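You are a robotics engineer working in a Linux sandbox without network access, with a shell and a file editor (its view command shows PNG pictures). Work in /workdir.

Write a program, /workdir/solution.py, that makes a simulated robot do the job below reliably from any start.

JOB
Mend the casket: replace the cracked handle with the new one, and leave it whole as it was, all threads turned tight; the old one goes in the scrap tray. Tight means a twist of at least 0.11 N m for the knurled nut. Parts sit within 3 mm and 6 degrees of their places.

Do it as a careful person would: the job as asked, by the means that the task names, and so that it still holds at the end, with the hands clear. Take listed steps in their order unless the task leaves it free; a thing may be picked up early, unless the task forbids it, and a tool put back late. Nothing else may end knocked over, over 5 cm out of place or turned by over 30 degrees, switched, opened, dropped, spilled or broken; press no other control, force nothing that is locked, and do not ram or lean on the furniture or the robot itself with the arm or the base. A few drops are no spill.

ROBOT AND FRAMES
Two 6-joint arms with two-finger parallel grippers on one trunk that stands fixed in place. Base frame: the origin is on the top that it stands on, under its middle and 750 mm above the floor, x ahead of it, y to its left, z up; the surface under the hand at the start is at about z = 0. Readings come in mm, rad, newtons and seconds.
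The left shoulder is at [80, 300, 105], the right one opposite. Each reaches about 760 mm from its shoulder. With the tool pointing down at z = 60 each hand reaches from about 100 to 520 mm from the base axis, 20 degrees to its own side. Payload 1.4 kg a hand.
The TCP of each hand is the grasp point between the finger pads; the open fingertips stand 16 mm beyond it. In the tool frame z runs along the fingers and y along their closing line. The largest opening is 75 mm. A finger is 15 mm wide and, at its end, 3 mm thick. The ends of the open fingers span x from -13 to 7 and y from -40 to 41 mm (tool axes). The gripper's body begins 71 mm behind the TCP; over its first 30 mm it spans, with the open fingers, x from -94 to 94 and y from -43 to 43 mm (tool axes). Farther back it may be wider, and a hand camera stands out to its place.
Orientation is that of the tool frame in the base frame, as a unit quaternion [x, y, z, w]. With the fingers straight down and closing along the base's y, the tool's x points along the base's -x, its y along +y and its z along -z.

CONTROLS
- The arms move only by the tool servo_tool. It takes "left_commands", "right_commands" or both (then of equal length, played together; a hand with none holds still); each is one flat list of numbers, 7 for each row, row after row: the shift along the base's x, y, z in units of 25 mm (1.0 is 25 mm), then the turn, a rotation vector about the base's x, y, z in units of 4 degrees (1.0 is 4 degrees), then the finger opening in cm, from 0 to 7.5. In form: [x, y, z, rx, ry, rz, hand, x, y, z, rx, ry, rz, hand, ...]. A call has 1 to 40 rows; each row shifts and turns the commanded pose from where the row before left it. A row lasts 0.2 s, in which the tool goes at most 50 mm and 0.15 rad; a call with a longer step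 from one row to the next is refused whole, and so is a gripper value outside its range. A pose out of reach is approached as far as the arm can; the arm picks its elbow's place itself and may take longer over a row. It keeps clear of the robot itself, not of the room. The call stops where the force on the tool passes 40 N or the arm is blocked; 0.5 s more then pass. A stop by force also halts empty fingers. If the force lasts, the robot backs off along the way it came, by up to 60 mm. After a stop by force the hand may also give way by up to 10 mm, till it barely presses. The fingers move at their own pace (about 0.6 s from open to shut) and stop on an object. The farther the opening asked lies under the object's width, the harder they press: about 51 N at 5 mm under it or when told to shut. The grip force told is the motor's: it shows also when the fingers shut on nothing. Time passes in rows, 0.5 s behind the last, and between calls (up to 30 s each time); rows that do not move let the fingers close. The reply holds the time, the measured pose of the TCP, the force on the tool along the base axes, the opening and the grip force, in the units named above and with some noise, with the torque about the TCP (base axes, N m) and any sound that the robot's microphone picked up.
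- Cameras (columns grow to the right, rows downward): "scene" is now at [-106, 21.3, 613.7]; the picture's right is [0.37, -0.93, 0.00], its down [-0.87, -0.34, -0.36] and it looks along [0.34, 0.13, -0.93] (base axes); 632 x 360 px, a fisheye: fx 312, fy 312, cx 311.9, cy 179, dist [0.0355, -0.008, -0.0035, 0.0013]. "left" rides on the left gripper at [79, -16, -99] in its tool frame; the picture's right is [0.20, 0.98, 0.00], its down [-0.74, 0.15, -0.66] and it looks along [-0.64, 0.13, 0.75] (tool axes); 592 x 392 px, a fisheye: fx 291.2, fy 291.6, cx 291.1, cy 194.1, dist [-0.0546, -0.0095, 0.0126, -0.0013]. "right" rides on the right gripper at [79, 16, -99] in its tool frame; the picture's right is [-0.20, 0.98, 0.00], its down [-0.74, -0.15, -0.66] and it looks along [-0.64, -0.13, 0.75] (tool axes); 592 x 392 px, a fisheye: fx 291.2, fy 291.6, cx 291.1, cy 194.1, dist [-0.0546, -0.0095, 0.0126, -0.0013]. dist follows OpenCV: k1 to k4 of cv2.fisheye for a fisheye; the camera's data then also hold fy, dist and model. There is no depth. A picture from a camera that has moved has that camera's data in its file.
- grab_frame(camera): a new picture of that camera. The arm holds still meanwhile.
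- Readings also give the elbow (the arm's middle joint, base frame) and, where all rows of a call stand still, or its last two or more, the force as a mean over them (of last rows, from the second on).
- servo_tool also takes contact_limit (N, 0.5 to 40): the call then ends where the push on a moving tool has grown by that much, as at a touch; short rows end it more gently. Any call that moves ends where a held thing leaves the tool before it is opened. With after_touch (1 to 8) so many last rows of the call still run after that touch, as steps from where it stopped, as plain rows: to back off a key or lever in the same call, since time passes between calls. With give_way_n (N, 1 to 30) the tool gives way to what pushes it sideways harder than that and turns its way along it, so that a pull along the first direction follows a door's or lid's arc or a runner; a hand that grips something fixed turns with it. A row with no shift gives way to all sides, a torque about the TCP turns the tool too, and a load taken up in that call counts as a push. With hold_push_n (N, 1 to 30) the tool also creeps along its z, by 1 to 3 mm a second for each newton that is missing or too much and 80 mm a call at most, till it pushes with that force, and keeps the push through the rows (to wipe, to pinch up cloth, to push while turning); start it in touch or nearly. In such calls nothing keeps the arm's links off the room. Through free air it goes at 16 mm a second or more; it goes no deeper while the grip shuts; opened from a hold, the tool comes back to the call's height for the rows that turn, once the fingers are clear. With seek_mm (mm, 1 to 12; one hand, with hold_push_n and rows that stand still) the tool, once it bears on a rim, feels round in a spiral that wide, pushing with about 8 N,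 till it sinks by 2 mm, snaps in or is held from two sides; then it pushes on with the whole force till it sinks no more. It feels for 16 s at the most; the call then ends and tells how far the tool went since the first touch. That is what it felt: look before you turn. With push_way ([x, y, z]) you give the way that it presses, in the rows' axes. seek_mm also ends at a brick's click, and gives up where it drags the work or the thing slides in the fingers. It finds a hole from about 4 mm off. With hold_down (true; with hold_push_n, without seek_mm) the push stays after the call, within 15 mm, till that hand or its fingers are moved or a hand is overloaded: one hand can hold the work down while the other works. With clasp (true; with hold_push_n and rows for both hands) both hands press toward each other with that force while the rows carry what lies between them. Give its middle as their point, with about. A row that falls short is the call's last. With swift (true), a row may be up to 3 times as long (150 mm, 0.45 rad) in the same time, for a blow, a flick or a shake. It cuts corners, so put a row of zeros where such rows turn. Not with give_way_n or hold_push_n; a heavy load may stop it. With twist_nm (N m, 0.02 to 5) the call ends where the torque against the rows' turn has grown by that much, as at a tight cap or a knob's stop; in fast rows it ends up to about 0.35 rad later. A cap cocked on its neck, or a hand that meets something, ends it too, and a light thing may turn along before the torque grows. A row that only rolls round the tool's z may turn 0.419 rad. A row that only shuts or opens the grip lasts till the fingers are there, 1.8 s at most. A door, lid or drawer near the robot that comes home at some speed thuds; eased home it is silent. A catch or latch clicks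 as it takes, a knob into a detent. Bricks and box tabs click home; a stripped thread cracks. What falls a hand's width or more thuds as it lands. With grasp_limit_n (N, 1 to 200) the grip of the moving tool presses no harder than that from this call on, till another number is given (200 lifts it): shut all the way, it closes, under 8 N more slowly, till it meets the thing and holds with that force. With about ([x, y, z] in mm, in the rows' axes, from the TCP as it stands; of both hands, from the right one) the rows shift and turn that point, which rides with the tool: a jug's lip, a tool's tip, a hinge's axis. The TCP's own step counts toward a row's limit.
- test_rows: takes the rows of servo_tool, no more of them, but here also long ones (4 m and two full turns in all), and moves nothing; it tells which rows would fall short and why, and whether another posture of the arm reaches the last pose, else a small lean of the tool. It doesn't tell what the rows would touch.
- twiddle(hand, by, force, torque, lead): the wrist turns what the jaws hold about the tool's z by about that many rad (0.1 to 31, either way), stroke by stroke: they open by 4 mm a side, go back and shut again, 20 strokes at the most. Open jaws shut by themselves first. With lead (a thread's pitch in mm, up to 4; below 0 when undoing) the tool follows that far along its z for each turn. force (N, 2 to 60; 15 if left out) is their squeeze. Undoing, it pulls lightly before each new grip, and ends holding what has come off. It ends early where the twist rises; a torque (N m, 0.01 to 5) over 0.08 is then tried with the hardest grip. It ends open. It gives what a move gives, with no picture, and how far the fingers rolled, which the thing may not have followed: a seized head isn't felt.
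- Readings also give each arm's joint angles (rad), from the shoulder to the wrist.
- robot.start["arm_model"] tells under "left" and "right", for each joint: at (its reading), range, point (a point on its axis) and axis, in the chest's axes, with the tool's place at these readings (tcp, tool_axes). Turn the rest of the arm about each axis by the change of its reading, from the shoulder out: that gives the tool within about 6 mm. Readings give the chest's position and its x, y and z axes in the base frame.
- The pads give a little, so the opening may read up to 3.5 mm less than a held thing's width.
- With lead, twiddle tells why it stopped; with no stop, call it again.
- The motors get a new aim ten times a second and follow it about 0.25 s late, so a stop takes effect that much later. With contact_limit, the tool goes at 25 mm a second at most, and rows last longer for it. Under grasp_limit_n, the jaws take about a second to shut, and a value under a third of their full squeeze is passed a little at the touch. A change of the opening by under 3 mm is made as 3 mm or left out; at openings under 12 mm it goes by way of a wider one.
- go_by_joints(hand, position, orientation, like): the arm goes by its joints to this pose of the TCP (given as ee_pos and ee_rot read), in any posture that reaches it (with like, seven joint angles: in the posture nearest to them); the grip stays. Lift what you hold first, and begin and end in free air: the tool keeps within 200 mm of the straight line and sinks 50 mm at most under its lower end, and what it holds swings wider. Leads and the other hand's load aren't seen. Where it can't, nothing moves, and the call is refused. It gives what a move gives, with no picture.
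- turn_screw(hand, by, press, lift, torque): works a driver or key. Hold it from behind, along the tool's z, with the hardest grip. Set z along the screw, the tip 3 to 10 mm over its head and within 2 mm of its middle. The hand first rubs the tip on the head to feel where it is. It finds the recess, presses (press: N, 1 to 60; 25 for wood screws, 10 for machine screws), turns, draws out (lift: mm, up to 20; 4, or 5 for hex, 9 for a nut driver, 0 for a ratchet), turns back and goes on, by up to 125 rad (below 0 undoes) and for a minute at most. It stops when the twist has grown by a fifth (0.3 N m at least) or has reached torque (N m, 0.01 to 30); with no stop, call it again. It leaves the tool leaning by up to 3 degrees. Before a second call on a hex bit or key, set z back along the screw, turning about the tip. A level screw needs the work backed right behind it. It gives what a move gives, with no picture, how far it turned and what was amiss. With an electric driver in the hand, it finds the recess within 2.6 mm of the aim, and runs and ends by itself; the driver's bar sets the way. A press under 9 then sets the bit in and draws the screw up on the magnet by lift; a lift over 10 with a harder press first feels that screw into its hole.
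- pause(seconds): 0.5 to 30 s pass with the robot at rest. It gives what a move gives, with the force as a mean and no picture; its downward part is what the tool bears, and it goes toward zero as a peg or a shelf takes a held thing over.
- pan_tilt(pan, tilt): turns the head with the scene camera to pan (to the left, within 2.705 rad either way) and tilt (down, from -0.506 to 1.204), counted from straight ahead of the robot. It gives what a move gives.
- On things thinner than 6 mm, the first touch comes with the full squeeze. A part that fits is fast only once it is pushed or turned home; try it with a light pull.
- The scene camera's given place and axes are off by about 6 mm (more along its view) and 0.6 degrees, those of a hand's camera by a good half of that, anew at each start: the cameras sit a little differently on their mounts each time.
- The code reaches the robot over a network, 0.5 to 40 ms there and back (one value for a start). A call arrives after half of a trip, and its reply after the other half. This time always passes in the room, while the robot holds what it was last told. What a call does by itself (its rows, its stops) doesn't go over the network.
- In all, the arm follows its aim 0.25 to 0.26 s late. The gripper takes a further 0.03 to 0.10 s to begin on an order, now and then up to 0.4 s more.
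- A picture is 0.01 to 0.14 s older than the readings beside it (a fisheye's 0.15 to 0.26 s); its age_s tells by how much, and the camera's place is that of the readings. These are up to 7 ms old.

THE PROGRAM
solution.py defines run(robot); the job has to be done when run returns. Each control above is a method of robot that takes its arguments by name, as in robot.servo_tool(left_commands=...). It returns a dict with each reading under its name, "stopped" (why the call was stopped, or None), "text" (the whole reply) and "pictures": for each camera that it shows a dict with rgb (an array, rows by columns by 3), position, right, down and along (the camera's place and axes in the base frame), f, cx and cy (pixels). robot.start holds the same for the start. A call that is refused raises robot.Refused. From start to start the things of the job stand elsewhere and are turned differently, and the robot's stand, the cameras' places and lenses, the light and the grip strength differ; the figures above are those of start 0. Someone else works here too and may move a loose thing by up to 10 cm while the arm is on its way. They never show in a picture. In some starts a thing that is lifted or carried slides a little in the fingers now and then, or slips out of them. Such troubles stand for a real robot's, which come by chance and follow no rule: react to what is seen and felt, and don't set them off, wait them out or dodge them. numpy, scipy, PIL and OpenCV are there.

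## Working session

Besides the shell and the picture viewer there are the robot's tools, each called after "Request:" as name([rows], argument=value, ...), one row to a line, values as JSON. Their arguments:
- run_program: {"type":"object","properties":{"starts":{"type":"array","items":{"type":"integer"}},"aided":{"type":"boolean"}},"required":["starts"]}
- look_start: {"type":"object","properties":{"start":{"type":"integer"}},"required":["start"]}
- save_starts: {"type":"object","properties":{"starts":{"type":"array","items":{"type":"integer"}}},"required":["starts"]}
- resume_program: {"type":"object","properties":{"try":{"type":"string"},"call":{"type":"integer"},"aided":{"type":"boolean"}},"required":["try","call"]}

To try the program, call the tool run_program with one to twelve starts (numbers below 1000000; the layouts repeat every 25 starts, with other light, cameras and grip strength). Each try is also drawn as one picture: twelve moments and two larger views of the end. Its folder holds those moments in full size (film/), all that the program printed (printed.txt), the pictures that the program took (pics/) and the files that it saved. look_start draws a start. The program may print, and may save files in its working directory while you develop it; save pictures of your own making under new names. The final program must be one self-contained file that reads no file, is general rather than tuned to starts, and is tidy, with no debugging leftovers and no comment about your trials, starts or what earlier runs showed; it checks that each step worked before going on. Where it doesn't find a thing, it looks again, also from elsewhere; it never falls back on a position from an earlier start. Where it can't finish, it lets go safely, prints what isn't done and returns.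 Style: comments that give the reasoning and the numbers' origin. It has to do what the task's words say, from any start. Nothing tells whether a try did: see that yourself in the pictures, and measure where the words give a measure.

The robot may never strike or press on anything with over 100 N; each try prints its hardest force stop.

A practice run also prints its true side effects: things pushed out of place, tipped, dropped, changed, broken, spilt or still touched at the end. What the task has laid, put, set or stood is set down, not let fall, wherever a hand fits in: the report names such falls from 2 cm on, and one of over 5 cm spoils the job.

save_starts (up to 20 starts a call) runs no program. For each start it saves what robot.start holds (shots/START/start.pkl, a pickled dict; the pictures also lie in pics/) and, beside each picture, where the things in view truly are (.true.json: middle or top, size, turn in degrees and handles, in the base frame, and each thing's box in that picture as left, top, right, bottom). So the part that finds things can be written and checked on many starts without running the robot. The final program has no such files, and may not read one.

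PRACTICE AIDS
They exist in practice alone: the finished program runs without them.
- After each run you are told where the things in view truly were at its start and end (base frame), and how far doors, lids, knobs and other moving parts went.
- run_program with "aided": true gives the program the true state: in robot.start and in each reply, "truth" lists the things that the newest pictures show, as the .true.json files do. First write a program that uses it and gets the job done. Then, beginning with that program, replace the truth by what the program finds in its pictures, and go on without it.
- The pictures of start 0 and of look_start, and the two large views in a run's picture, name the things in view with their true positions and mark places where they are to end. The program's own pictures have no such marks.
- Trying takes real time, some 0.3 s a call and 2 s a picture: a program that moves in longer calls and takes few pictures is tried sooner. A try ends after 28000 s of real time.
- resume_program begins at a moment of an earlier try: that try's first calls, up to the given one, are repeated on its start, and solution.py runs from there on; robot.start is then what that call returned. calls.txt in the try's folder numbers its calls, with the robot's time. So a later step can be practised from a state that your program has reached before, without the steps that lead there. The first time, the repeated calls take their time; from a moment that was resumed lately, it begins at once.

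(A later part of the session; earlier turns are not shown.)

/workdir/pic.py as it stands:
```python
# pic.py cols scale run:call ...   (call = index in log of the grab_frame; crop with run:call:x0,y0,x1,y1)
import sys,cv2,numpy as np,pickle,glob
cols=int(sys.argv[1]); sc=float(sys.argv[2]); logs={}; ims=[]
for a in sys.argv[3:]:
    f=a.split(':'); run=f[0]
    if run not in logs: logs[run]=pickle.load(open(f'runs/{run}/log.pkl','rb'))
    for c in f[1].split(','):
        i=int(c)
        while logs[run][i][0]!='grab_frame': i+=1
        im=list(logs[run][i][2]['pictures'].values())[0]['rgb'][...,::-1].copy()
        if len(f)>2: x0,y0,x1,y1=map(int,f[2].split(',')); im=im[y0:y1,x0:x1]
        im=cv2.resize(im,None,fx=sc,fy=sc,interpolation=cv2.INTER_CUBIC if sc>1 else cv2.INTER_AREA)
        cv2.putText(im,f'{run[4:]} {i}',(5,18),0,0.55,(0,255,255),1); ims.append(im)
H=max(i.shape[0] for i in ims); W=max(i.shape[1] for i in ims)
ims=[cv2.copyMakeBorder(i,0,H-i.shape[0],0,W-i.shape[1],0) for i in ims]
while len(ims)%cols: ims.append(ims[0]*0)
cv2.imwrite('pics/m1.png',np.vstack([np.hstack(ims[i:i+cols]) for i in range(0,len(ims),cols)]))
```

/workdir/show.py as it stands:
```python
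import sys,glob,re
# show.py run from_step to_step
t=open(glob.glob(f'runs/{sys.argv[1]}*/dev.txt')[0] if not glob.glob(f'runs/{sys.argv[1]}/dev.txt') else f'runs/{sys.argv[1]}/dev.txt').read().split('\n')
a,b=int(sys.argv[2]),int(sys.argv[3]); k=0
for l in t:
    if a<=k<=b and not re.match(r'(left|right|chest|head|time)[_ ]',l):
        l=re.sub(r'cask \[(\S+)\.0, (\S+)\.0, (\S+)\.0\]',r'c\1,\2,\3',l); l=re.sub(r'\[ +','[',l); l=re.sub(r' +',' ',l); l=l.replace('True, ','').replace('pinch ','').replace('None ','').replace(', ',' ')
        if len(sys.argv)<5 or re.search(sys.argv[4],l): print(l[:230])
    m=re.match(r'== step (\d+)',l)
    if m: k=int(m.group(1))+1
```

Request:
run_program(starts=[7,20,23,100,101,102,105,106,108,111,112,113], aided=true)

```text
start 7: the program ran to its end; ended at 377 s after 1265 calls; force stops 0; side effects: none; picture: runs/021_start7/film.png
truly, at the start (base frame, mm): green casket middle [332.0, 116.0, 42.0], turned -84.0 degrees; new handle middle [154.0, 261.0, 18.0], turned -100.0 degrees; handle collar middle [325.0, 196.0, 71.0], turned -84.0 degrees; knurled nut middle [325.0, 196.0, 81.0], turned -84.0 degrees; knurled nut middle [342.0, 36.0, 81.0], turned -84.0 degrees; cracked handle middle [333.0, 116.0, 79.0], turned -84.0 degrees; scrap tray top [245.0, 417.0, 4.0], turned -90.0 degrees; red box bag middle [395.0, -330.0, 56.0], turned -90.0 degrees; corner guard middle [352.0, -138.0, 21.0], turned 180.0 degrees; leaflet middle [576.0, 199.0, 133.0], turned -79.0 degrees; corner guard middle [292.0, -138.0, 21.0], turned 180.0 degrees; leather rosette middle [417.0, -105.0, 27.0], turned -90.0 degrees; scrap tray middle [245.0, 417.0, 13.0], turned -90.0 degrees; peg board middle [357.0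, -105.0, 15.0], turned -90.0 degrees; leaflet middle [639.0, -330.0, 133.0], turned -90.0 degrees; corner guard middle [352.0, -72.0, 21.0], turned 90.0 degrees
truly, at the end (base frame, mm): green casket middle [331.0, 116.0, 42.0], turned -84.0 degrees; new handle middle [154.0, 261.0, 18.0], turned -100.0 degrees; handle collar middle [290.0, 162.0, 66.0], turned -84.0 degrees; handle collar middle [302.0, 63.0, 66.0], turned -84.0 degrees; knurled nut middle [365.0, 171.0, 69.0], turned -88.0 degrees; knurled nut middle [377.0, 73.0, 69.0], turned -102.0 degrees; cracked handle middle [242.0, 418.0, 22.0], turned 0.0 degrees; scrap tray top [245.0, 417.0, 4.0], turned -90.0 degrees; red box bag middle [395.0, -330.0, 56.0], turned -90.0 degrees; scrap tray middle [245.0, 417.0, 13.0], turned -90.0 degrees; corner guard middle [292.0, -138.0, 21.0], turned 180.0 degrees; corner guard middle [352.0, -138.0, 21.0], turned 180.0 degrees; masking frame middle [355.0, -700.0, 16.0], turned 0.0 degrees; brass spacer middle [215.0, 565.0, 6.0], turned -90.0 degrees; frame rest middle [355.0, -700.0, 6.0], turned 0.0 degrees; black spindle nut middle [290.0, 560.0, 8.0], turned -90.0 degrees
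Trouble: the new handle is out of reach
Trouble: the new handle is out of reach
Trouble: the new handle is out of reach
FAILED 6 fitting the new handle
FAILED 6 fitting the new handle
real 381 cpu 35 calls 1266

start 20: the program ran to its end; ended at 927 s after 614 calls; force stops 0; side effects: none; picture: runs/021_start20/film.png
truly, at the start (base frame, mm): green casket middle [231.0, 79.0, 42.0], turned -88.0 degrees; new handle middle [367.0, -116.0, 18.0], turned -13.0 degrees; knurled nut middle [229.0, 159.0, 81.0], turned -88.0 degrees; knurled nut middle [235.0, -1.0, 81.0], turned -88.0 degrees; cracked handle middle [232.0, 79.0, 79.0], turned -88.0 degrees; scrap tray top [245.0, 267.0, 4.0], turned -90.0 degrees; leather rosette middle [417.0, -255.0, 27.0], turned -90.0 degrees; corner guard middle [352.0, -288.0, 21.0], turned 180.0 degrees; peg board middle [357.0, -255.0, 15.0], turned -90.0 degrees; corner guard middle [352.0, -222.0, 21.0], turned 90.0 degrees; corner guard middle [292.0, -288.0, 21.0], turned 180.0 degrees; beeswax stick middle [370.0, 420.0, 28.0], turned -82.0 degrees; corner guard middle [292.0, -222.0, 21.0], turned 90.0 degrees; scrap tray middle [245.0, 267.0, 13.0], turned -90.0 degrees; black spindle nut middle [290.0, 410.0, 8.0], turned -90.0 degrees; red box bag middle [395.0, -480.0, 56.0], turned -90.0 degrees
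truly, at the end (base frame, mm): green casket middle [232.0, 79.0, 42.0], turned -88.0 degrees; new handle middle [234.0, 78.0, 79.0], turned -88.0 degrees; handle collar middle [237.0, 0.0, 71.0], turned -88.0 degrees; knurled nut middle [231.0, 159.0, 81.0], turned -129.0 degrees; knurled nut middle [237.0, -1.0, 81.0], turned -128.0 degrees; cracked handle middle [244.0, 269.0, 22.0], turned 0.0 degrees; scrap tray top [245.0, 267.0, 4.0], turned -90.0 degrees; black spindle nut middle [290.0, 410.0, 8.0], turned -90.0 degrees; beeswax stick middle [370.0, 420.0, 28.0], turned -82.0 degrees; red box bag middle [395.0, -480.0, 56.0], turned -90.0 degrees; corner guard middle [292.0, -288.0, 21.0], turned 180.0 degrees; brass spacer middle [215.0, 415.0, 6.0], turned -90.0 degrees; felt buff middle [310.0, 490.0, 9.0], turned -90.0 degrees; corner guard middle [352.0, -288.0, 21.0], turned 180.0 degrees; grooved burnisher middle [220.0, 495.0, 16.0], turned -90.0 degrees; orange guide nut middle [390.0, 495.0, 8.0], turned -90.0 degrees
== step 11 done at call 614
real 573 cpu 21 calls 615

start 23: the program ran to its end; ended at 1240 s after 852 calls; force stops 0; side effects: none; picture: runs/021_start23/film.png
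truly, at the start (base frame, mm): green casket middle [326.0, 136.0, 42.0], turned -113.0 degrees; new handle middle [210.0, -65.0, 18.0], turned 170.0 degrees; handle collar middle [359.0, 209.0, 71.0], turned -113.0 degrees; knurled nut middle [359.0, 209.0, 81.0], turned -113.0 degrees; knurled nut middle [297.0, 62.0, 81.0], turned -113.0 degrees; cracked handle middle [328.0, 135.0, 79.0], turned -113.0 degrees; scrap tray top [158.0, 107.0, 4.0], turned 0.0 degrees; leather rosette middle [367.0, -255.0, 27.0], turned -90.0 degrees; corner guard middle [302.0, -288.0, 21.0], turned 180.0 degrees; peg board middle [307.0, -255.0, 15.0], turned -90.0 degrees; corner guard middle [302.0, -222.0, 21.0], turned 90.0 degrees; beeswax stick middle [320.0, 420.0, 28.0], turned -82.0 degrees; corner guard middle [242.0, -288.0, 21.0], turned 180.0 degrees; corner guard middle [242.0, -222.0, 21.0], turned 90.0 degrees; red box bag middle [345.0, -480.0, 56.0], turned -90.0 degrees; black spindle nut middle [240.0, 410.0, 8.0], turned -90.0 degrees
truly, at the end (base frame, mm): green casket middle [327.0, 133.0, 42.0], turned -115.0 degrees; new handle middle [328.0, 131.0, 79.0], turned -114.0 degrees; handle collar middle [362.0, 204.0, 71.0], turned -113.0 degrees; handle collar middle [295.0, 59.0, 71.0], turned -115.0 degrees; knurled nut middle [361.0, 205.0, 81.0], turned -143.0 degrees; knurled nut middle [294.0, 59.0, 81.0], turned -154.0 degrees; cracked handle middle [157.0, 108.0, 22.0], turned 90.0 degrees; scrap tray top [158.0, 107.0, 4.0], turned 0.0 degrees; red box bag middle [345.0, -480.0, 56.0], turned -90.0 degrees; beeswax stick middle [320.0, 420.0, 28.0], turned -82.0 degrees; black spindle nut middle [240.0, 410.0, 8.0], turned -90.0 degrees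; felt buff middle [260.0, 490.0, 9.0], turned -90.0 degrees; corner guard middle [302.0, -288.0, 21.0], turned 180.0 degrees; corner guard middle [242.0, -288.0, 21.0], turned 180.0 degrees; orange guide nut middle [340.0, 495.0, 8.0], turned -90.0 degrees; leather rosette middle [367.0, -255.0, 27.0], turned -90.0 degrees
Trouble: the nut has slid in the fingers
Trouble: the nut has slid in the fingers
== step 11 done at call 852
real 752 cpu 29 calls 853

start 100: the program ran to its end; ended at 667 s after 439 calls; force stops 0; side effects: none; picture: runs/021_start100/film.png
truly, at the start (base frame, mm): green casket middle [201.0, 122.0, 42.0], turned -92.0 degrees; new handle middle [387.0, 112.0, 18.0], turned 56.0 degrees; handle collar middle [199.0, 42.0, 71.0], turned -92.0 degrees; knurled nut middle [205.0, 202.0, 81.0], turned -92.0 degrees; knurled nut middle [199.0, 42.0, 81.0], turned -92.0 degrees; cracked handle middle [202.0, 122.0, 79.0], turned -92.0 degrees; scrap tray top [245.0, 367.0, 4.0], turned -90.0 degrees; red box bag middle [395.0, -380.0, 56.0], turned -90.0 degrees; corner guard middle [352.0, -188.0, 21.0], turned 180.0 degrees; leather rosette middle [417.0, -155.0, 27.0], turned -90.0 degrees; corner guard middle [292.0, -188.0, 21.0], turned 180.0 degrees; peg board middle [357.0, -155.0, 15.0], turned -90.0 degrees; scrap tray middle [245.0, 367.0, 13.0], turned -90.0 degrees; corner guard middle [352.0, -122.0, 21.0], turned 90.0 degrees; corner guard middle [292.0, -122.0, 21.0], turned 90.0 degrees; beeswax stick middle [370.0, 520.0, 28.0], turned -82.0 degrees
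truly, at the end (base frame, mm): green casket middle [201.0, 122.0, 42.0], turned -91.0 degrees; new handle middle [200.0, 124.0, 91.0], turned -93.0 degrees; handle collar middle [241.0, 171.0, 66.0], turned -86.0 degrees; handle collar middle [239.0, 70.0, 66.0], turned -92.0 degrees; knurled nut middle [164.0, 175.0, 69.0], turned -96.0 degrees; knurled nut middle [164.0, 72.0, 69.0], turned -103.0 degrees; cracked handle middle [241.0, 370.0, 22.0], turned 0.0 degrees; scrap tray top [245.0, 367.0, 4.0], turned -90.0 degrees; red box bag middle [395.0, -380.0, 56.0], turned -90.0 degrees; scrap tray middle [245.0, 367.0, 13.0], turned -90.0 degrees; corner guard middle [292.0, -188.0, 21.0], turned 180.0 degrees; corner guard middle [352.0, -188.0, 21.0], turned 180.0 degrees; peg board middle [357.0, -155.0, 15.0], turned -90.0 degrees; leather rosette middle [417.0, -155.0, 27.0], turned -90.0 degrees; corner guard middle [292.0, -122.0, 21.0], turned 90.0 degrees; corner guard middle [352.0, -122.0, 21.0], turned 90.0 degrees
Trouble: the new handle has slid in the fingers
Trouble: the new handle can't be made out
Trouble: the new handle can't be made out
FAILED 6 fitting the new handle
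FAILED 6 fitting the new handle
real 396 cpu 16 calls 440

start 101: the program ran to its end; ended at 1437 s after 1003 calls; force stops 1, the hardest at 40 N; side effects: none; picture: runs/021_start101/film.png
truly, at the start (base frame, mm): green casket middle [379.0, 109.0, 42.0], turned -70.0 degrees; new handle middle [386.0, -76.0, 18.0], turned -173.0 degrees; handle collar middle [352.0, 184.0, 71.0], turned -70.0 degrees; handle collar middle [408.0, 34.0, 71.0], turned -70.0 degrees; knurled nut middle [352.0, 184.0, 81.0], turned -70.0 degrees; knurled nut middle [408.0, 34.0, 81.0], turned -70.0 degrees; cracked handle middle [380.0, 109.0, 79.0], turned -70.0 degrees; scrap tray top [245.0, 317.0, 4.0], turned -90.0 degrees; corner guard middle [352.0, -238.0, 21.0], turned 180.0 degrees; leather rosette middle [417.0, -205.0, 27.0], turned -90.0 degrees; peg board middle [357.0, -205.0, 15.0], turned -90.0 degrees; corner guard middle [292.0, -238.0, 21.0], turned 180.0 degrees; red box bag middle [395.0, -430.0, 56.0], turned -90.0 degrees; corner guard middle [352.0, -172.0, 21.0], turned 90.0 degrees; scrap tray middle [245.0, 317.0, 13.0], turned -90.0 degrees; corner guard middle [292.0, -172.0, 21.0], turned 90.0 degrees
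truly, at the end (base frame, mm): green casket middle [378.0, 110.0, 42.0], turned -71.0 degrees; new handle middle [380.0, 110.0, 79.0], turned 109.0 degrees; handle collar middle [354.0, 186.0, 71.0], turned -72.0 degrees; handle collar middle [405.0, 35.0, 71.0], turned -76.0 degrees; knurled nut middle [354.0, 186.0, 81.0], turned -113.0 degrees; knurled nut middle [430.0, 82.0, 69.0], turned -74.0 degrees; cracked handle middle [244.0, 315.0, 22.0], turned 1.0 degrees; scrap tray top [245.0, 317.0, 4.0], turned -90.0 degrees; red box bag middle [395.0, -430.0, 56.0], turned -90.0 degrees; leaflet middle [629.0, 157.0, 133.0], turned -89.0 degrees; corner guard middle [292.0, -238.0, 21.0], turned 180.0 degrees; corner guard middle [352.0, -238.0, 21.0], turned 180.0 degrees; peg board middle [357.0, -205.0, 15.0], turned -90.0 degrees; corner guard middle [292.0, -172.0, 21.0], turned 90.0 degrees; leather rosette middle [417.0, -205.0, 27.0], turned -90.0 degrees; corner guard middle [352.0, -172.0, 21.0], turned 90.0 degrees
Trouble: the left arm was stopped: out of reach
Trouble in letting go: the left arm was stopped: stopped in row 1 (left hand): the force on the tool passed it
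Trouble: the left arm was stopped: out of reach
Trouble: the left arm was stopped: out of reach
FAILED 10 tightening a nut
FAILED 10 tightening a nut
real 842 cpu 35 calls 1004

start 102: the program ran to its end; ended at 879 s after 591 calls; force stops 0; side effects: none; picture: runs/021_start102/film.png
truly, at the start (base frame, mm): green casket middle [312.0, 130.0, 42.0], turned -62.0 degrees; new handle middle [289.0, -91.0, 18.0], turned 166.0 degrees; handle collar middle [277.0, 201.0, 71.0], turned -62.0 degrees; handle collar middle [351.0, 60.0, 71.0], turned -62.0 degrees; knurled nut middle [277.0, 201.0, 81.0], turned -62.0 degrees; knurled nut middle [351.0, 60.0, 81.0], turned -62.0 degrees; cracked handle middle [314.0, 131.0, 79.0], turned -62.0 degrees; scrap tray top [245.0, 317.0, 4.0], turned -90.0 degrees; corner guard middle [352.0, -238.0, 21.0], turned 180.0 degrees; leather rosette middle [417.0, -205.0, 27.0], turned -90.0 degrees; peg board middle [357.0, -205.0, 15.0], turned -90.0 degrees; corner guard middle [292.0, -238.0, 21.0], turned 180.0 degrees; red box bag middle [395.0, -430.0, 56.0], turned -90.0 degrees; corner guard middle [352.0, -172.0, 21.0], turned 90.0 degrees; scrap tray middle [245.0, 317.0, 13.0], turned -90.0 degrees; corner guard middle [292.0, -172.0, 21.0], turned 90.0 degrees
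truly, at the end (base frame, mm): green casket middle [310.0, 129.0, 42.0], turned -63.0 degrees; new handle middle [310.0, 130.0, 79.0], turned 117.0 degrees; handle collar middle [347.0, 58.0, 71.0], turned -62.0 degrees; knurled nut middle [275.0, 201.0, 81.0], turned -104.0 degrees; knurled nut middle [347.0, 58.0, 81.0], turned -94.0 degrees; cracked handle middle [242.0, 316.0, 22.0], turned 0.0 degrees; scrap tray top [245.0, 317.0, 4.0], turned -90.0 degrees; red box bag middle [395.0, -430.0, 56.0], turned -90.0 degrees; black spindle nut middle [290.0, 460.0, 8.0], turned -90.0 degrees; beeswax stick middle [370.0, 470.0, 28.0], turned -82.0 degrees; scrap tray middle [245.0, 317.0, 13.0], turned -90.0 degrees; felt buff middle [310.0, 540.0, 9.0], turned -90.0 degrees; corner guard middle [292.0, -238.0, 21.0], turned 180.0 degrees; corner guard middle [352.0, -238.0, 21.0], turned 180.0 degrees; orange guide nut middle [390.0, 545.0, 8.0], turned -90.0 degrees; steel collar middle [135.0, 560.0, 5.0], turned -90.0 degrees
== step 11 done at call 591
real 540 cpu 20 calls 592

start 105: the program ran to its end; ended at 1088 s after 696 calls; force stops 0; side effects: none; picture: runs/021_start105/film.png
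truly, at the start (base frame, mm): green casket middle [275.0, 139.0, 42.0], turned -97.0 degrees; new handle middle [318.0, -73.0, 18.0], turned 20.0 degrees; handle collar middle [287.0, 218.0, 71.0], turned -97.0 degrees; handle collar middle [266.0, 59.0, 71.0], turned -97.0 degrees; knurled nut middle [287.0, 218.0, 81.0], turned -97.0 degrees; knurled nut middle [266.0, 59.0, 81.0], turned -97.0 degrees; cracked handle middle [276.0, 139.0, 79.0], turned -97.0 degrees; scrap tray top [245.0, 317.0, 4.0], turned -90.0 degrees; corner guard middle [352.0, -238.0, 21.0], turned 180.0 degrees; leather rosette middle [417.0, -205.0, 27.0], turned -90.0 degrees; peg board middle [357.0, -205.0, 15.0], turned -90.0 degrees; red box bag middle [395.0, -430.0, 56.0], turned -90.0 degrees; corner guard middle [292.0, -238.0, 21.0], turned 180.0 degrees; corner guard middle [352.0, -172.0, 21.0], turned 90.0 degrees; scrap tray middle [245.0, 317.0, 13.0], turned -90.0 degrees; corner guard middle [292.0, -172.0, 21.0], turned 90.0 degrees
truly, at the end (base frame, mm): green casket middle [276.0, 138.0, 42.0], turned -98.0 degrees; new handle middle [278.0, 138.0, 79.0], turned 82.0 degrees; handle collar middle [288.0, 218.0, 71.0], turned -99.0 degrees; handle collar middle [266.0, 59.0, 71.0], turned -98.0 degrees; knurled nut middle [289.0, 217.0, 81.0], turned -138.0 degrees; knurled nut middle [267.0, 59.0, 81.0], turned -142.0 degrees; cracked handle middle [243.0, 318.0, 22.0], turned -1.0 degrees; scrap tray top [245.0, 317.0, 4.0], turned -90.0 degrees; red box bag middle [395.0, -430.0, 56.0], turned -90.0 degrees; black spindle nut middle [290.0, 460.0, 8.0], turned -90.0 degrees; beeswax stick middle [370.0, 470.0, 28.0], turned -82.0 degrees; brass spacer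 middle [215.0, 465.0, 6.0], turned -90.0 degrees; scrap tray middle [245.0, 317.0, 13.0], turned -90.0 degrees; felt buff middle [310.0, 540.0, 9.0], turned -90.0 degrees; corner guard middle [292.0, -238.0, 21.0], turned 180.0 degrees; orange guide nut middle [390.0, 545.0, 8.0], turned -90.0 degrees
== step 11 done at call 696
real 667 cpu 23 calls 697

start 106: the program ran to its end; ended at 992 s after 658 calls; force stops 0; side effects: none; picture: runs/021_start106/film.png
truly, at the start (base frame, mm): green casket middle [331.0, 113.0, 42.0], turned -67.0 degrees; new handle middle [273.0, -92.0, 18.0], turned 14.0 degrees; handle collar middle [301.0, 188.0, 71.0], turned -67.0 degrees; handle collar middle [363.0, 40.0, 71.0], turned -67.0 degrees; knurled nut middle [301.0, 188.0, 81.0], turned -67.0 degrees; knurled nut middle [363.0, 40.0, 81.0], turned -67.0 degrees; cracked handle middle [332.0, 114.0, 79.0], turned -67.0 degrees; scrap tray top [245.0, 317.0, 4.0], turned -90.0 degrees; corner guard middle [352.0, -238.0, 21.0], turned 180.0 degrees; leather rosette middle [417.0, -205.0, 27.0], turned -90.0 degrees; peg board middle [357.0, -205.0, 15.0], turned -90.0 degrees; red box bag middle [395.0, -430.0, 56.0], turned -90.0 degrees; corner guard middle [292.0, -238.0, 21.0], turned 180.0 degrees; corner guard middle [352.0, -172.0, 21.0], turned 90.0 degrees; scrap tray middle [245.0, 317.0, 13.0], turned -90.0 degrees; corner guard middle [292.0, -172.0, 21.0], turned 90.0 degrees
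truly, at the end (base frame, mm): green casket middle [329.0, 115.0, 42.0], turned -68.0 degrees; new handle middle [331.0, 116.0, 79.0], turned 112.0 degrees; handle collar middle [361.0, 41.0, 71.0], turned -56.0 degrees; knurled nut middle [300.0, 190.0, 81.0], turned -104.0 degrees; knurled nut middle [361.0, 41.0, 81.0], turned -174.0 degrees; cracked handle middle [242.0, 318.0, 22.0], turned 1.0 degrees; scrap tray top [245.0, 317.0, 4.0], turned -90.0 degrees; red box bag middle [395.0, -430.0, 56.0], turned -90.0 degrees; black spindle nut middle [290.0, 460.0, 8.0], turned -90.0 degrees; beeswax stick middle [370.0, 470.0, 28.0], turned -82.0 degrees; brass spacer middle [215.0, 465.0, 6.0], turned -90.0 degrees; scrap tray middle [245.0, 317.0, 13.0], turned -90.0 degrees; felt buff middle [310.0, 540.0, 9.0], turned -90.0 degrees; corner guard middle [292.0, -238.0, 21.0], turned 180.0 degrees; corner guard middle [352.0, -238.0, 21.0], turned 180.0 degrees; orange guide nut middle [390.0, 545.0, 8.0], turned -90.0 degrees
== step 11 done at call 658
real 596 cpu 22 calls 659

start 108: the program ran to its end; ended at 978 s after 679 calls; force stops 0; side effects: none; picture: runs/021_start108/film.png
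truly, at the start (base frame, mm): green casket middle [317.0, 74.0, 42.0], turned -119.0 degrees; new handle middle [201.0, -101.0, 18.0], turned -10.0 degrees; handle collar middle [357.0, 144.0, 71.0], turned -119.0 degrees; handle collar middle [279.0, 4.0, 71.0], turned -119.0 degrees; knurled nut middle [357.0, 144.0, 81.0], turned -119.0 degrees; knurled nut middle [279.0, 4.0, 81.0], turned -119.0 degrees; cracked handle middle [318.0, 74.0, 79.0], turned -119.0 degrees; scrap tray top [245.0, 317.0, 4.0], turned -90.0 degrees; corner guard middle [352.0, -238.0, 21.0], turned 180.0 degrees; leather rosette middle [417.0, -205.0, 27.0], turned -90.0 degrees; peg board middle [357.0, -205.0, 15.0], turned -90.0 degrees; red box bag middle [395.0, -430.0, 56.0], turned -90.0 degrees; corner guard middle [292.0, -238.0, 21.0], turned 180.0 degrees; corner guard middle [352.0, -172.0, 21.0], turned 90.0 degrees; scrap tray middle [245.0, 317.0, 13.0], turned -90.0 degrees; corner guard middle [292.0, -172.0, 21.0], turned 90.0 degrees
truly, at the end (base frame, mm): green casket middle [319.0, 73.0, 42.0], turned -120.0 degrees; new handle middle [320.0, 71.0, 79.0], turned 60.0 degrees; handle collar middle [360.0, 142.0, 71.0], turned -123.0 degrees; handle collar middle [280.0, 3.0, 71.0], turned -123.0 degrees; knurled nut middle [360.0, 141.0, 81.0], turned -165.0 degrees; knurled nut middle [280.0, 3.0, 81.0], turned -169.0 degrees; cracked handle middle [245.0, 318.0, 22.0], turned 179.0 degrees; scrap tray top [245.0, 317.0, 4.0], turned -90.0 degrees; red box bag middle [395.0, -430.0, 56.0], turned -90.0 degrees; black spindle nut middle [290.0, 460.0, 8.0], turned -90.0 degrees; beeswax stick middle [370.0, 470.0, 28.0], turned -82.0 degrees; brass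 spacer middle [215.0, 465.0, 6.0], turned -90.0 degrees; scrap tray middle [245.0, 317.0, 13.0], turned -90.0 degrees; felt buff middle [310.0, 540.0, 9.0], turned -90.0 degrees; corner guard middle [292.0, -238.0, 21.0], turned 180.0 degrees; orange guide nut middle [390.0, 545.0, 8.0], turned -90.0 degrees
Trouble: the nut has slid in the fingers
== step 11 done at call 679
real 602 cpu 23 calls 680

start 111: the program ran to its end; ended at 897 s after 622 calls; force stops 0; side effects: none; picture: runs/021_start111/film.png
truly, at the start (base frame, mm): green casket middle [378.0, 59.0, 42.0], turned -88.0 degrees; new handle middle [167.0, 48.0, 18.0], turned -169.0 degrees; handle collar middle [377.0, 139.0, 71.0], turned -88.0 degrees; handle collar middle [382.0, -21.0, 71.0], turned -88.0 degrees; knurled nut middle [377.0, 139.0, 81.0], turned -88.0 degrees; knurled nut middle [382.0, -21.0, 81.0], turned -88.0 degrees; cracked handle middle [379.0, 59.0, 79.0], turned -88.0 degrees; scrap tray top [245.0, 317.0, 4.0], turned -90.0 degrees; corner guard middle [352.0, -238.0, 21.0], turned 180.0 degrees; leather rosette middle [417.0, -205.0, 27.0], turned -90.0 degrees; peg board middle [357.0, -205.0, 15.0], turned -90.0 degrees; red box bag middle [395.0, -430.0, 56.0], turned -90.0 degrees; corner guard middle [292.0, -238.0, 21.0], turned 180.0 degrees; corner guard middle [352.0, -172.0, 21.0], turned 90.0 degrees; scrap tray middle [245.0, 317.0, 13.0], turned -90.0 degrees; corner guard middle [292.0, -172.0, 21.0], turned 90.0 degrees
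truly, at the end (base frame, mm): green casket middle [375.0, 56.0, 42.0], turned -89.0 degrees; new handle middle [376.0, 56.0, 80.0], turned 91.0 degrees; handle collar middle [338.0, 108.0, 66.0], turned -89.0 degrees; handle collar middle [338.0, 7.0, 66.0], turned -89.0 degrees; knurled nut middle [416.0, 108.0, 69.0], turned -97.0 degrees; knurled nut middle [413.0, 8.0, 69.0], turned -95.0 degrees; cracked handle middle [241.0, 318.0, 22.0], turned 1.0 degrees; scrap tray top [245.0, 317.0, 4.0], turned -90.0 degrees; red box bag middle [395.0, -430.0, 56.0], turned -90.0 degrees; leaflet middle [614.0, 106.0, 133.0], turned -85.0 degrees; corner guard middle [292.0, -238.0, 21.0], turned 180.0 degrees; corner guard middle [352.0, -238.0, 21.0], turned 180.0 degrees; scrap tray middle [245.0, 317.0, 13.0], turned -90.0 degrees; peg board middle [357.0, -205.0, 15.0], turned -90.0 degrees; corner guard middle [292.0, -172.0, 21.0], turned 90.0 degrees; leather rosette middle [417.0, -205.0, 27.0], turned -90.0 degrees
Trouble: the new handle has slid in the fingers
Trouble: the new handle can't be made out
Trouble: the new handle can't be made out
FAILED 6 fitting the new handle
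FAILED 6 fitting the new handle
real 569 cpu 24 calls 623

start 112: the program ran to its end; ended at 877 s after 583 calls; force stops 0; side effects: none; picture: runs/021_start112/film.png
truly, at the start (base frame, mm): green casket middle [330.0, 68.0, 42.0], turned -93.0 degrees; new handle middle [171.0, 141.0, 18.0], turned -125.0 degrees; handle collar middle [337.0, 148.0, 71.0], turned -93.0 degrees; handle collar middle [327.0, -12.0, 71.0], turned -93.0 degrees; knurled nut middle [337.0, 148.0, 81.0], turned -93.0 degrees; knurled nut middle [327.0, -12.0, 81.0], turned -93.0 degrees; cracked handle middle [332.0, 68.0, 79.0], turned -93.0 degrees; scrap tray top [245.0, 317.0, 4.0], turned -90.0 degrees; corner guard middle [352.0, -238.0, 21.0], turned 180.0 degrees; leather rosette middle [417.0, -205.0, 27.0], turned -90.0 degrees; peg board middle [357.0, -205.0, 15.0], turned -90.0 degrees; red box bag middle [395.0, -430.0, 56.0], turned -90.0 degrees; corner guard middle [292.0, -238.0, 21.0], turned 180.0 degrees; corner guard middle [352.0, -172.0, 21.0], turned 90.0 degrees; scrap tray middle [245.0, 317.0, 13.0], turned -90.0 degrees; corner guard middle [292.0, -172.0, 21.0], turned 90.0 degrees
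truly, at the end (base frame, mm): green casket middle [330.0, 69.0, 42.0], turned -95.0 degrees; new handle middle [332.0, 68.0, 79.0], turned -95.0 degrees; handle collar middle [338.0, 149.0, 71.0], turned -96.0 degrees; handle collar middle [325.0, -12.0, 71.0], turned -95.0 degrees; knurled nut middle [339.0, 149.0, 81.0], turned -135.0 degrees; knurled nut middle [324.0, -11.0, 81.0], turned -149.0 degrees; cracked handle middle [242.0, 317.0, 22.0], turned 0.0 degrees; scrap tray top [245.0, 317.0, 4.0], turned -90.0 degrees; red box bag middle [395.0, -430.0, 56.0], turned -90.0 degrees; black spindle nut middle [290.0, 460.0, 8.0], turned -90.0 degrees; beeswax stick middle [370.0, 470.0, 28.0], turned -82.0 degrees; scrap tray middle [245.0, 317.0, 13.0], turned -90.0 degrees; felt buff middle [310.0, 540.0, 9.0], turned -90.0 degrees; corner guard middle [292.0, -238.0, 21.0], turned 180.0 degrees; corner guard middle [352.0, -238.0, 21.0], turned 180.0 degrees; orange guide nut middle [390.0, 545.0, 8.0], turned -90.0 degrees
== step 11 done at call 583
real 530 cpu 20 calls 584

start 113: the program ran to its end; ended at 873 s after 561 calls; force stops 0; side effects: none; picture: runs/021_start113/film.png
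truly, at the start (base frame, mm): green casket middle [168.0, 87.0, 42.0], turned -111.0 degrees; new handle middle [358.0, 117.0, 18.0], turned -82.0 degrees; knurled nut middle [198.0, 162.0, 81.0], turned -111.0 degrees; knurled nut middle [142.0, 12.0, 81.0], turned -111.0 degrees; cracked handle middle [170.0, 87.0, 79.0], turned -111.0 degrees; scrap tray top [245.0, 317.0, 4.0], turned -90.0 degrees; corner guard middle [352.0, -238.0, 21.0], turned 180.0 degrees; leather rosette middle [417.0, -205.0, 27.0], turned -90.0 degrees; peg board middle [357.0, -205.0, 15.0], turned -90.0 degrees; red box bag middle [395.0, -430.0, 56.0], turned -90.0 degrees; corner guard middle [292.0, -238.0, 21.0], turned 180.0 degrees; corner guard middle [352.0, -172.0, 21.0], turned 90.0 degrees; scrap tray middle [245.0, 317.0, 13.0], turned -90.0 degrees; corner guard middle [292.0, -172.0, 21.0], turned 90.0 degrees; beeswax stick middle [370.0, 470.0, 28.0], turned -82.0 degrees; leaflet middle [582.0, 158.0, 133.0], turned -86.0 degrees
truly, at the end (base frame, mm): green casket middle [169.0, 85.0, 42.0], turned -111.0 degrees; new handle middle [170.0, 85.0, 79.0], turned -111.0 degrees; handle collar middle [198.0, 160.0, 71.0], turned -112.0 degrees; handle collar middle [142.0, 11.0, 71.0], turned -112.0 degrees; knurled nut middle [199.0, 160.0, 81.0], turned -148.0 degrees; knurled nut middle [142.0, 10.0, 81.0], turned -147.0 degrees; cracked handle middle [241.0, 316.0, 22.0], turned 1.0 degrees; scrap tray top [245.0, 317.0, 4.0], turned -90.0 degrees; red box bag middle [395.0, -430.0, 56.0], turned -90.0 degrees; black spindle nut middle [290.0, 460.0, 8.0], turned -90.0 degrees; beeswax stick middle [370.0, 470.0, 28.0], turned -82.0 degrees; scrap tray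 middle [245.0, 317.0, 13.0], turned -90.0 degrees; felt buff middle [310.0, 540.0, 9.0], turned -90.0 degrees; corner guard middle [292.0, -238.0, 21.0], turned 180.0 degrees; corner guard middle [352.0, -238.0, 21.0], turned 180.0 degrees; orange guide nut middle [390.0, 545.0, 8.0], turned -90.0 degrees
== step 11 done at call 561
real 538 cpu 20 calls 562
```

```bash
cd /workdir && python3 show.py 021_start100 6 6 | grep -v "sink" | cut -c1-170 | tail -42
```

```text
 in hand [-30.58 1.31 25.98] [1.58 -5.84 -0.93] 0.67
 error [2.24 0.04 0.13] 1.13 [78.47 72.73] drift [29.91 14.22 12.38]
335 t529 lining up (553 8 1 3) [26.1 4.4 106.2] w 18.0 F [0.3 3.5 -0.7] Mz 0.05 c201,122,42 -91.0 0 new[1 4 100]-93/6
 in hand [-30.58 1.32 26.06] [1.38 -5.91 -0.91] 0.67
 error [1.74 0.05 -0.31] 0.72 [79.49 72.87] drift [30. 16.78 13.69]
342 t541 lining up (536 4 2 3) [26.9 3. 104.2] w 18.0 F [1.3 -2.6 1.1] Mz 0.07 c201,122,42 -91.0 0 new[1 3 99]-93/5
 in hand [-30.55 1.33 25.97] [1.24 -5.8 -0.96] 0.68
 error [1.74 -0.05 1.85] 0.53 [76.13 73.82] drift [30. 18.97 14.21]
348 t551 lining up (534 6 1 3) [26.8 2.8 104.7] w 18.0 F [-0.4 1.1 0.2] Mz 0.04 c201,122,42 -91.0 0 new[1 2 100]-93/5
 in hand [-30.55 1.3 26.07] [1.19 -5.76 -0.94] 0.66
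 error [1.24 -0.02 1.74] 0.07 [76.57 74.05] drift [30. 9.66 12.81]
354 t562 lining up (547 4 2 3) [26.9 2.5 105.2] w 18.0 F [-0.4 2.9 -1.5] Mz 0.02 c201,122,42 -91.0 0 new[1 2 100]-93/5
 in hand [-30.44 1.29 25.95] [1.35 -5.73 -0.95] 0.68
 error [0.94 -0.17 1.69] 0.3 [77.22 74.6 ] drift [30. 9.11 15.1 ]
360 t571 lining up (537 5 0 3) [26.5 2.8 103.6] w 18.0 F [-0.6 3.1 -0.7] Mz 0.05 c201,122,42 -91.0 0 new[0 2 98]-93/5
 in hand [-30.47 1.29 25.95] [1.41 -5.75 -0.94] 0.68
 error [0.81 0.18 0.88] -0.3 [76.2 71.97] drift [27.82 4.69 12.02]
366 t581 lining up (538 5 1 3) [26.4 3. 104.4] w 18.0 F [-0.2 2.6 -1. ] Mz 0.07 c201,122,42 -91.0 0 new[0 2 99]-93/5
 in hand [-30.52 1.34 26.01] [1.2 -5.75 -0.97] 0.68
 error [1.16 0.2 0.39] 0.78 [77.24 72.02] drift [30. 12.71 17.64]
372 t592 lining up (524 4 0 3) [26.2 3.1 104.9] w 18.0 F [0.1 2.6 -1.4] Mz 0.03 c201,122,42 -91.0 0 new[0 2 99]-93/5
 in hand [-30.47 1.28 25.99] [1.34 -5.73 -0.92] 0.67
 error [1.04 0.14 0.12] 0.23 [77.99 72.23] drift [30. 9.48 13.11]
384 t607 lowered (631 3 1 3) [28.5 2.2 96.1] w 18.0 F [0.8 2.7 7. ] Mz -0.05 c201,122,42 -91.0 0 new[2 2 91]-93/7
Trouble: the new handle has slid in the fingers
 touch -0.7 [-0.4 4.5 6.4]
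 survey {'casket': array([196.  116.  1.54]) 'tray': array([256. 353. 0.]) 'new handle': array([250.  128.  1.54])}
 measure new handle 0.76 0.28 [239.6 117.28 1.71 0.29]
 measure new handle 0.82 0.2 [251.44 136.75 1.76 2.72]
 measure new handle 0.59 0.36 [223.03 108.76 1.63 3.09]
Trouble: the new handle can't be made out
 measure new handle 0.78 0.27 [240.19 115.63 1.7 -2.39]
 measure new handle 0.79 0.21 [257.65 118.9 1.76 -1.81]
 measure new handle 0.61 0.27 [220.87 137.41 1.64 0.9 ]
 survey {'casket': array([196.  116.  1.54]) 'tray': array([256. 353. 0.]) 'new handle': array([250.  128.  1.54])}
 measure new handle 0.77 0.29 [241.09 118.21 1.71 -2.08]
 measure new handle 0.8 0.21 [254.02 141.6 1.8 -0.67]
 measure new handle 0.63 0.33 [223.23 108.39 1.64 2.1 ]
Trouble: the new handle can't be made out
FAILED 6 fitting the new handle
real 396 cpu 16 calls 440
```

```bash
cd /workdir && python3 show.py 021_start111 6 6 | grep -E "ledge|Trouble|lowered|plan|measure|survey" | cut -c1-170 | tail -32;  python3 show.py 021_start111 6 6 | grep -B8 "slid" | cut -c1-170
```

```text
 measure new handle 0.96 0.91 [172.86 43.46 0.18 2.52]
261 t399 lowered (483 5 0 3) [-27.3 0.4 101. ] w 17.8 F [-2.7 1.4 -0.7] Mz 0.01 c375,59,42 -89.0 0 new[1 2 95]91/1
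 ledge 84.0 attempt 0 [-80.41 -0.07 79.17 79.57 -0.21 76.96]
270 t406 lowered (520 11 1 3) [-27.3 0.6 93.6] w 17.8 F [-1.3 0.6 5.6] Mz 0.04 c375,59,42 -89.0 0 new[1 2 87]91/0
 ledge 70.0 attempt 0 [-80.26 0.48 71.07 79.74 0.12 70.52]
283 t418 lowered (513 6 1 3) [-27.2 0.9 93.6] w 17.8 F [-0.6 0.9 4.6] Mz -0.02 c375,59,42 -89.0 0 new[1 2 88]91/0
 ledge 70.0 attempt 1 [-80.15 0.63 71.04 79.85 0.63 70.26]
334 t493 lowered (517 6 1 3) [-27.2 1.1 93.6] w 17.8 F [-5.9 5.2 3.4] Mz -0.04 c375,59,42 -89.0 0 new[1 2 87]91/1
 ledge 70.0 attempt 2 [-80.21 0.52 71.32 79.79 0.53 70.48]
359 t526 lowered (510 3 1 3) [-27.1 0.9 94. ] w 17.8 F [-2.8 3. 3.2] Mz -0.07 c375,59,42 -89.0 0 new[1 2 88]91/0
 ledge 70.0 attempt 3 [-80.16 0.54 71.85 79.83 0.62 70.3 ]
402 t595 lowered (525 7 1 3) [-27.4 -1.1 93.8] w 17.8 F [-1. 1.9 3.9] Mz -0.07 c375,58,42 -89.0 0 new[1 0 88]91/1
 ledge 70.0 attempt 4 [-80.27 -1.24 71.21 79.73 -1.05 71.06]
442 t652 lowered (506 8 2 3) [-26.8 -0.8 95.5] w 17.8 F [-1.4 4.5 4.5] Mz -0.06 c375,58,42 -89.0 0 new[1 1 89]91/2
 ledge 70.0 attempt 5 [-80.27 -0.43 74.04 79.68 -0.29 70.28]
477 t696 lowered (525 4 0 3) [-27.2 -0.9 93.7] w 17.8 F [-5.1 5.1 3.6] Mz -0.01 c375,57,42 -89.0 0 new[1 0 87]91/1
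 ledge 70.0 attempt 6 [-80. -1.17 71.11 80. -0.62 70.54]
567 t833 lowered (538 4 1 3) [-27.1 -0.8 87.3] w 17.8 F [-2.8 4.9 3.8] Mz -0.07 c375,56,42 -89.0 0 new[1 1 81]91/1
Trouble: the new handle has slid in the fingers
 survey {'casket': array([373.  56.  1.61]) 'tray': array([244. 308. 0.]) 'new handle': array([433.  62.  1.61])}
 measure new handle 0.79 0.24 [425.77 43.03 1.64 -2.43]
 measure new handle 0.76 0.16 [429.37 26.04 1.43 10.86]
 measure new handle 0.76 0.25 [407.36 -31.28 1.57 -0.96]
Trouble: the new handle can't be made out
 measure new handle 0.78 0.26 [425.92 43.17 1.64 -2.45]
 measure new handle 0.76 0.17 [444.52 37.94 1.36 -3.32]
 measure new handle 0.75 0.25 [404.14 -17.07 1.59 6.3 ]
 survey {'casket': array([373.  56.  1.61]) 'tray': array([244. 308. 0.]) 'new handle': array([433.  62.  1.61])}
 measure new handle 0.79 0.25 [425.39 43.34 1.64 -1.85]
 measure new handle 0.76 0.15 [434.52 21.38 1.42 3.59]
 measure new handle 0.77 0.31 [398.61 -1.02 1.55 3.31]
Trouble: the new handle can't be made out
 error [0.39 0.28 -0.59] 0.24 [80.37 73.19] drift [30. 21.09 20.71]
 sink 13.5 7.8 lag 36 band 20
 sink 13.5 7.9 lag 40 band 20
 sink 13.5 8.1 lag 46 band 20
 sink 13.5 11.8 lag 38 band 20
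 sink 13.5 12.0 lag 44 band 20
 sink 13.5 12.6 lag 48 band 20
567 t833 lowered (538 4 1 3) [-27.1 -0.8 87.3] w 17.8 F [-2.8 4.9 3.8] Mz -0.07 c375,56,42 -89.0 0 new[1 1 81]91/1
Trouble: the new handle has slid in the fingers
```

```bash
cd /workdir && python3 show.py 021_start111 6 6 | grep -v "in hand" | sed -n 14,75p | cut -c1-150; python3 pic.py 2 1.3 021_start111:270,567 021_start100:372,384
```

```text
 ledge 84.0 attempt 0 [-80.41 -0.07 79.17 79.57 -0.21 76.96]
264 t402 lining up (525 7 2 3) [-27.3 0.6 95.3] w 17.8 F [5.6 -3.8 1.9] Mz -0.02 c375,59,42 -89.0 0 new[1 2 89]91/0
 error [-0.18 -0.34 2.99] 0.15 [72.56 72.59] drift [2.53 3.69 3.38]
 sink 5.6 2.0 lag 27 band 16
 sink 5.6 2.0 lag 32 band 16
 sink 5.6 2.0 lag 34 band 16
 sink 5.6 2.1 lag 41 band 16
270 t406 lowered (520 11 1 3) [-27.3 0.6 93.6] w 17.8 F [-1.3 0.6 5.6] Mz 0.04 c375,59,42 -89.0 0 new[1 2 87]91/0
 ledge 70.0 attempt 0 [-80.26 0.48 71.07 79.74 0.12 70.52]
 sink -1.9 -1.2 lag 27 band 25
274 t410 lining up (526 6 1 3) [-27.9 -0.5 94.9] w 17.8 F [0. 0.5 -3.3] Mz -0.07 c375,59,42 -89.0 0 new[0 1 89]91/0
 error [0.84 -1.03 2.68] -0.34 [72.41 71.77] drift [2.53 3.69 3.38]
277 t413 lining up (511 4 0 3) [-27.3 0.7 95.1] w 17.8 F [-1.2 1.6 -1.8] Mz 0.01 c375,59,42 -89.0 0 new[1 2 89]91/0
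 error [-0.45 -0.27 2.75] -0.07 [72.62 72.12] drift [1.79 3.95 3.16]
 sink 5.6 1.6 lag 26 band 16
 sink 5.6 1.7 lag 32 band 16
 sink 5.6 1.8 lag 36 band 16
 sink 5.6 1.9 lag 41 band 16
283 t418 lowered (513 6 1 3) [-27.2 0.9 93.6] w 17.8 F [-0.6 0.9 4.6] Mz -0.02 c375,59,42 -89.0 0 new[1 2 88]91/0
 ledge 70.0 attempt 1 [-80.15 0.63 71.04 79.85 0.63 70.26]
 sink -2.0 -1.0 lag 27 band 25
 sink -2.0 -1.9 lag 31 band 25
288 t422 lining up (531 5 2 3) [-27.5 0.5 97.1] w 17.8 F [-0.7 0.7 -2.4] Mz 0.01 c375,59,42 -89.0 0 new[1 2 91]91/0
 error [0.33 -1.06 2.84] 0.02 [74.51 74.18] drift [1.79 3.95 3.16]
294 t432 lining up (511 6 0 3) [-27.4 0.4 97.6] w 17.8 F [2.4 -2. 2.1] Mz 0.04 c375,59,42 -89.0 0 new[1 2 92]91/0
 error [0.46 -0.92 2.96] -0.05 [74.97 75.05] drift [8.07 9.36 5.88]
 sink 2.0 0.4 lag 19 band 16
 sink 2.0 4.0 lag 16 band 16
301 t442 lining up (524 0 1 3) [-27.2 0.7 94.2] w 17.8 F [2.3 -1.3 2. ] Mz 0.06 c375,59,42 -89.0 0 new[1 2 88]91/0
 error [0.08 -0.71 2.63] 0.1 [71.82 71.08] drift [11.56 8.55 6.41]
 sink -1.9 -0.3 lag 29 band 25
 sink -1.9 -0.9 lag 33 band 25
 sink -1.9 -4.7 lag 30 band 25
310 t456 lining up (521 1 0 3) [-27.3 0.9 98.8] w 17.8 F [-1.8 1.8 -1.7] Mz 0.02 c375,59,42 -89.0 0 new[1 2 93]91/1
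 error [0.06 -0.89 2.83] -0.03 [76.08 76.43] drift [17.66 10.44 5.91]
 sink 3.1 3.1 lag 15 band 16
317 t467 lining up (516 4 1 3) [-27.2 0.9 96. ] w 17.8 F [-0.7 1.6 -0.7] Mz 0.01 c375,59,42 -89.0 0 new[1 2 90]91/0
 error [-0.05 -0.71 2.88] 0.09 [73.37 73.14] drift [19.28 13.37 7.82]
323 t478 lining up (505 4 1 3) [-27.3 1. 96.2] w 17.8 F [1.5 -0.4 1.4] Mz 0.02 c375,59,42 -89.0 0 new[1 2 90]91/0
 error [-0.14 -0.83 2.88] -0.02 [73.69 73.44] drift [23.51 21.29 6.84]
 sink 6.8 2.5 lag 27 band 16
 sink 6.8 2.8 lag 32 band 16
 sink 6.8 2.7 lag 35 band 16
 sink 6.8 2.8 lag 39 band 16
 sink 6.8 2.9 lag 40 band 16
334 t493 lowered (517 6 1 3) [-27.2 1.1 93.6] w 17.8 F [-5.9 5.2 3.4] Mz -0.04 c375,59,42 -89.0 0 new[1 2 87]91/1
 ledge 70.0 attempt 2 [-80.21 0.52 71.32 79.79 0.53 70.48]
 sink -1.7 -1.1 lag 26 band 25
338 t496 lining up (513 8 0 3) [-27.1 0.1 94.7] w 17.8 F [7.1 -3.3 1.1] Mz -0.06 c375,59,42 -89.0 0 new[1 2 88]91/0
 error [-0.07 0.34 2.04] -0.66 [72.63 70.7 ] drift [29.08 27.2 5.56]
 sink -2.3 -0.2 lag 35 band 29
 sink -2.3 -4.1 lag 32 band 29
346 t509 lining up (502 4 0 3) [-27.2 0.8 98.9] w 17.8 F [-1.2 1. -1.1] Mz 0.02 c375,59,42 -89.0 0 new[1 2 93]91/1
 error [-0.21 0.11 2.67] 0.02 [76.7 76.03] drift [23.98 15.48 7.59]
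 sink 3.0 3.1 lag 16 band 16
353 t521 lining up (513 6 0 3) [-27.2 0.9 96.1] w 17.8 F [2. -0.5 -0.1] Mz 0.05 c375,59,42 -89.0 0 new[1 2 90]91/0
 error [-0.52 0.15 2.28] -0.04 [74.03 72.59] drift [16.05 6.37 8.86]
 sink 7.0 2.2 lag 30 band 16
 sink 7.0 2.3 lag 33 band 16
 sink 7.0 2.3 lag 39 band 16
 sink 7.0 2.4 lag 41 band 16
359 t526 lowered (510 3 1 3) [-27.1 0.9 94. ] w 17.8 F [-2.8 3. 3.2] Mz -0.07 c375,59,42 -89.0 0 new[1 2 88]91/0
```

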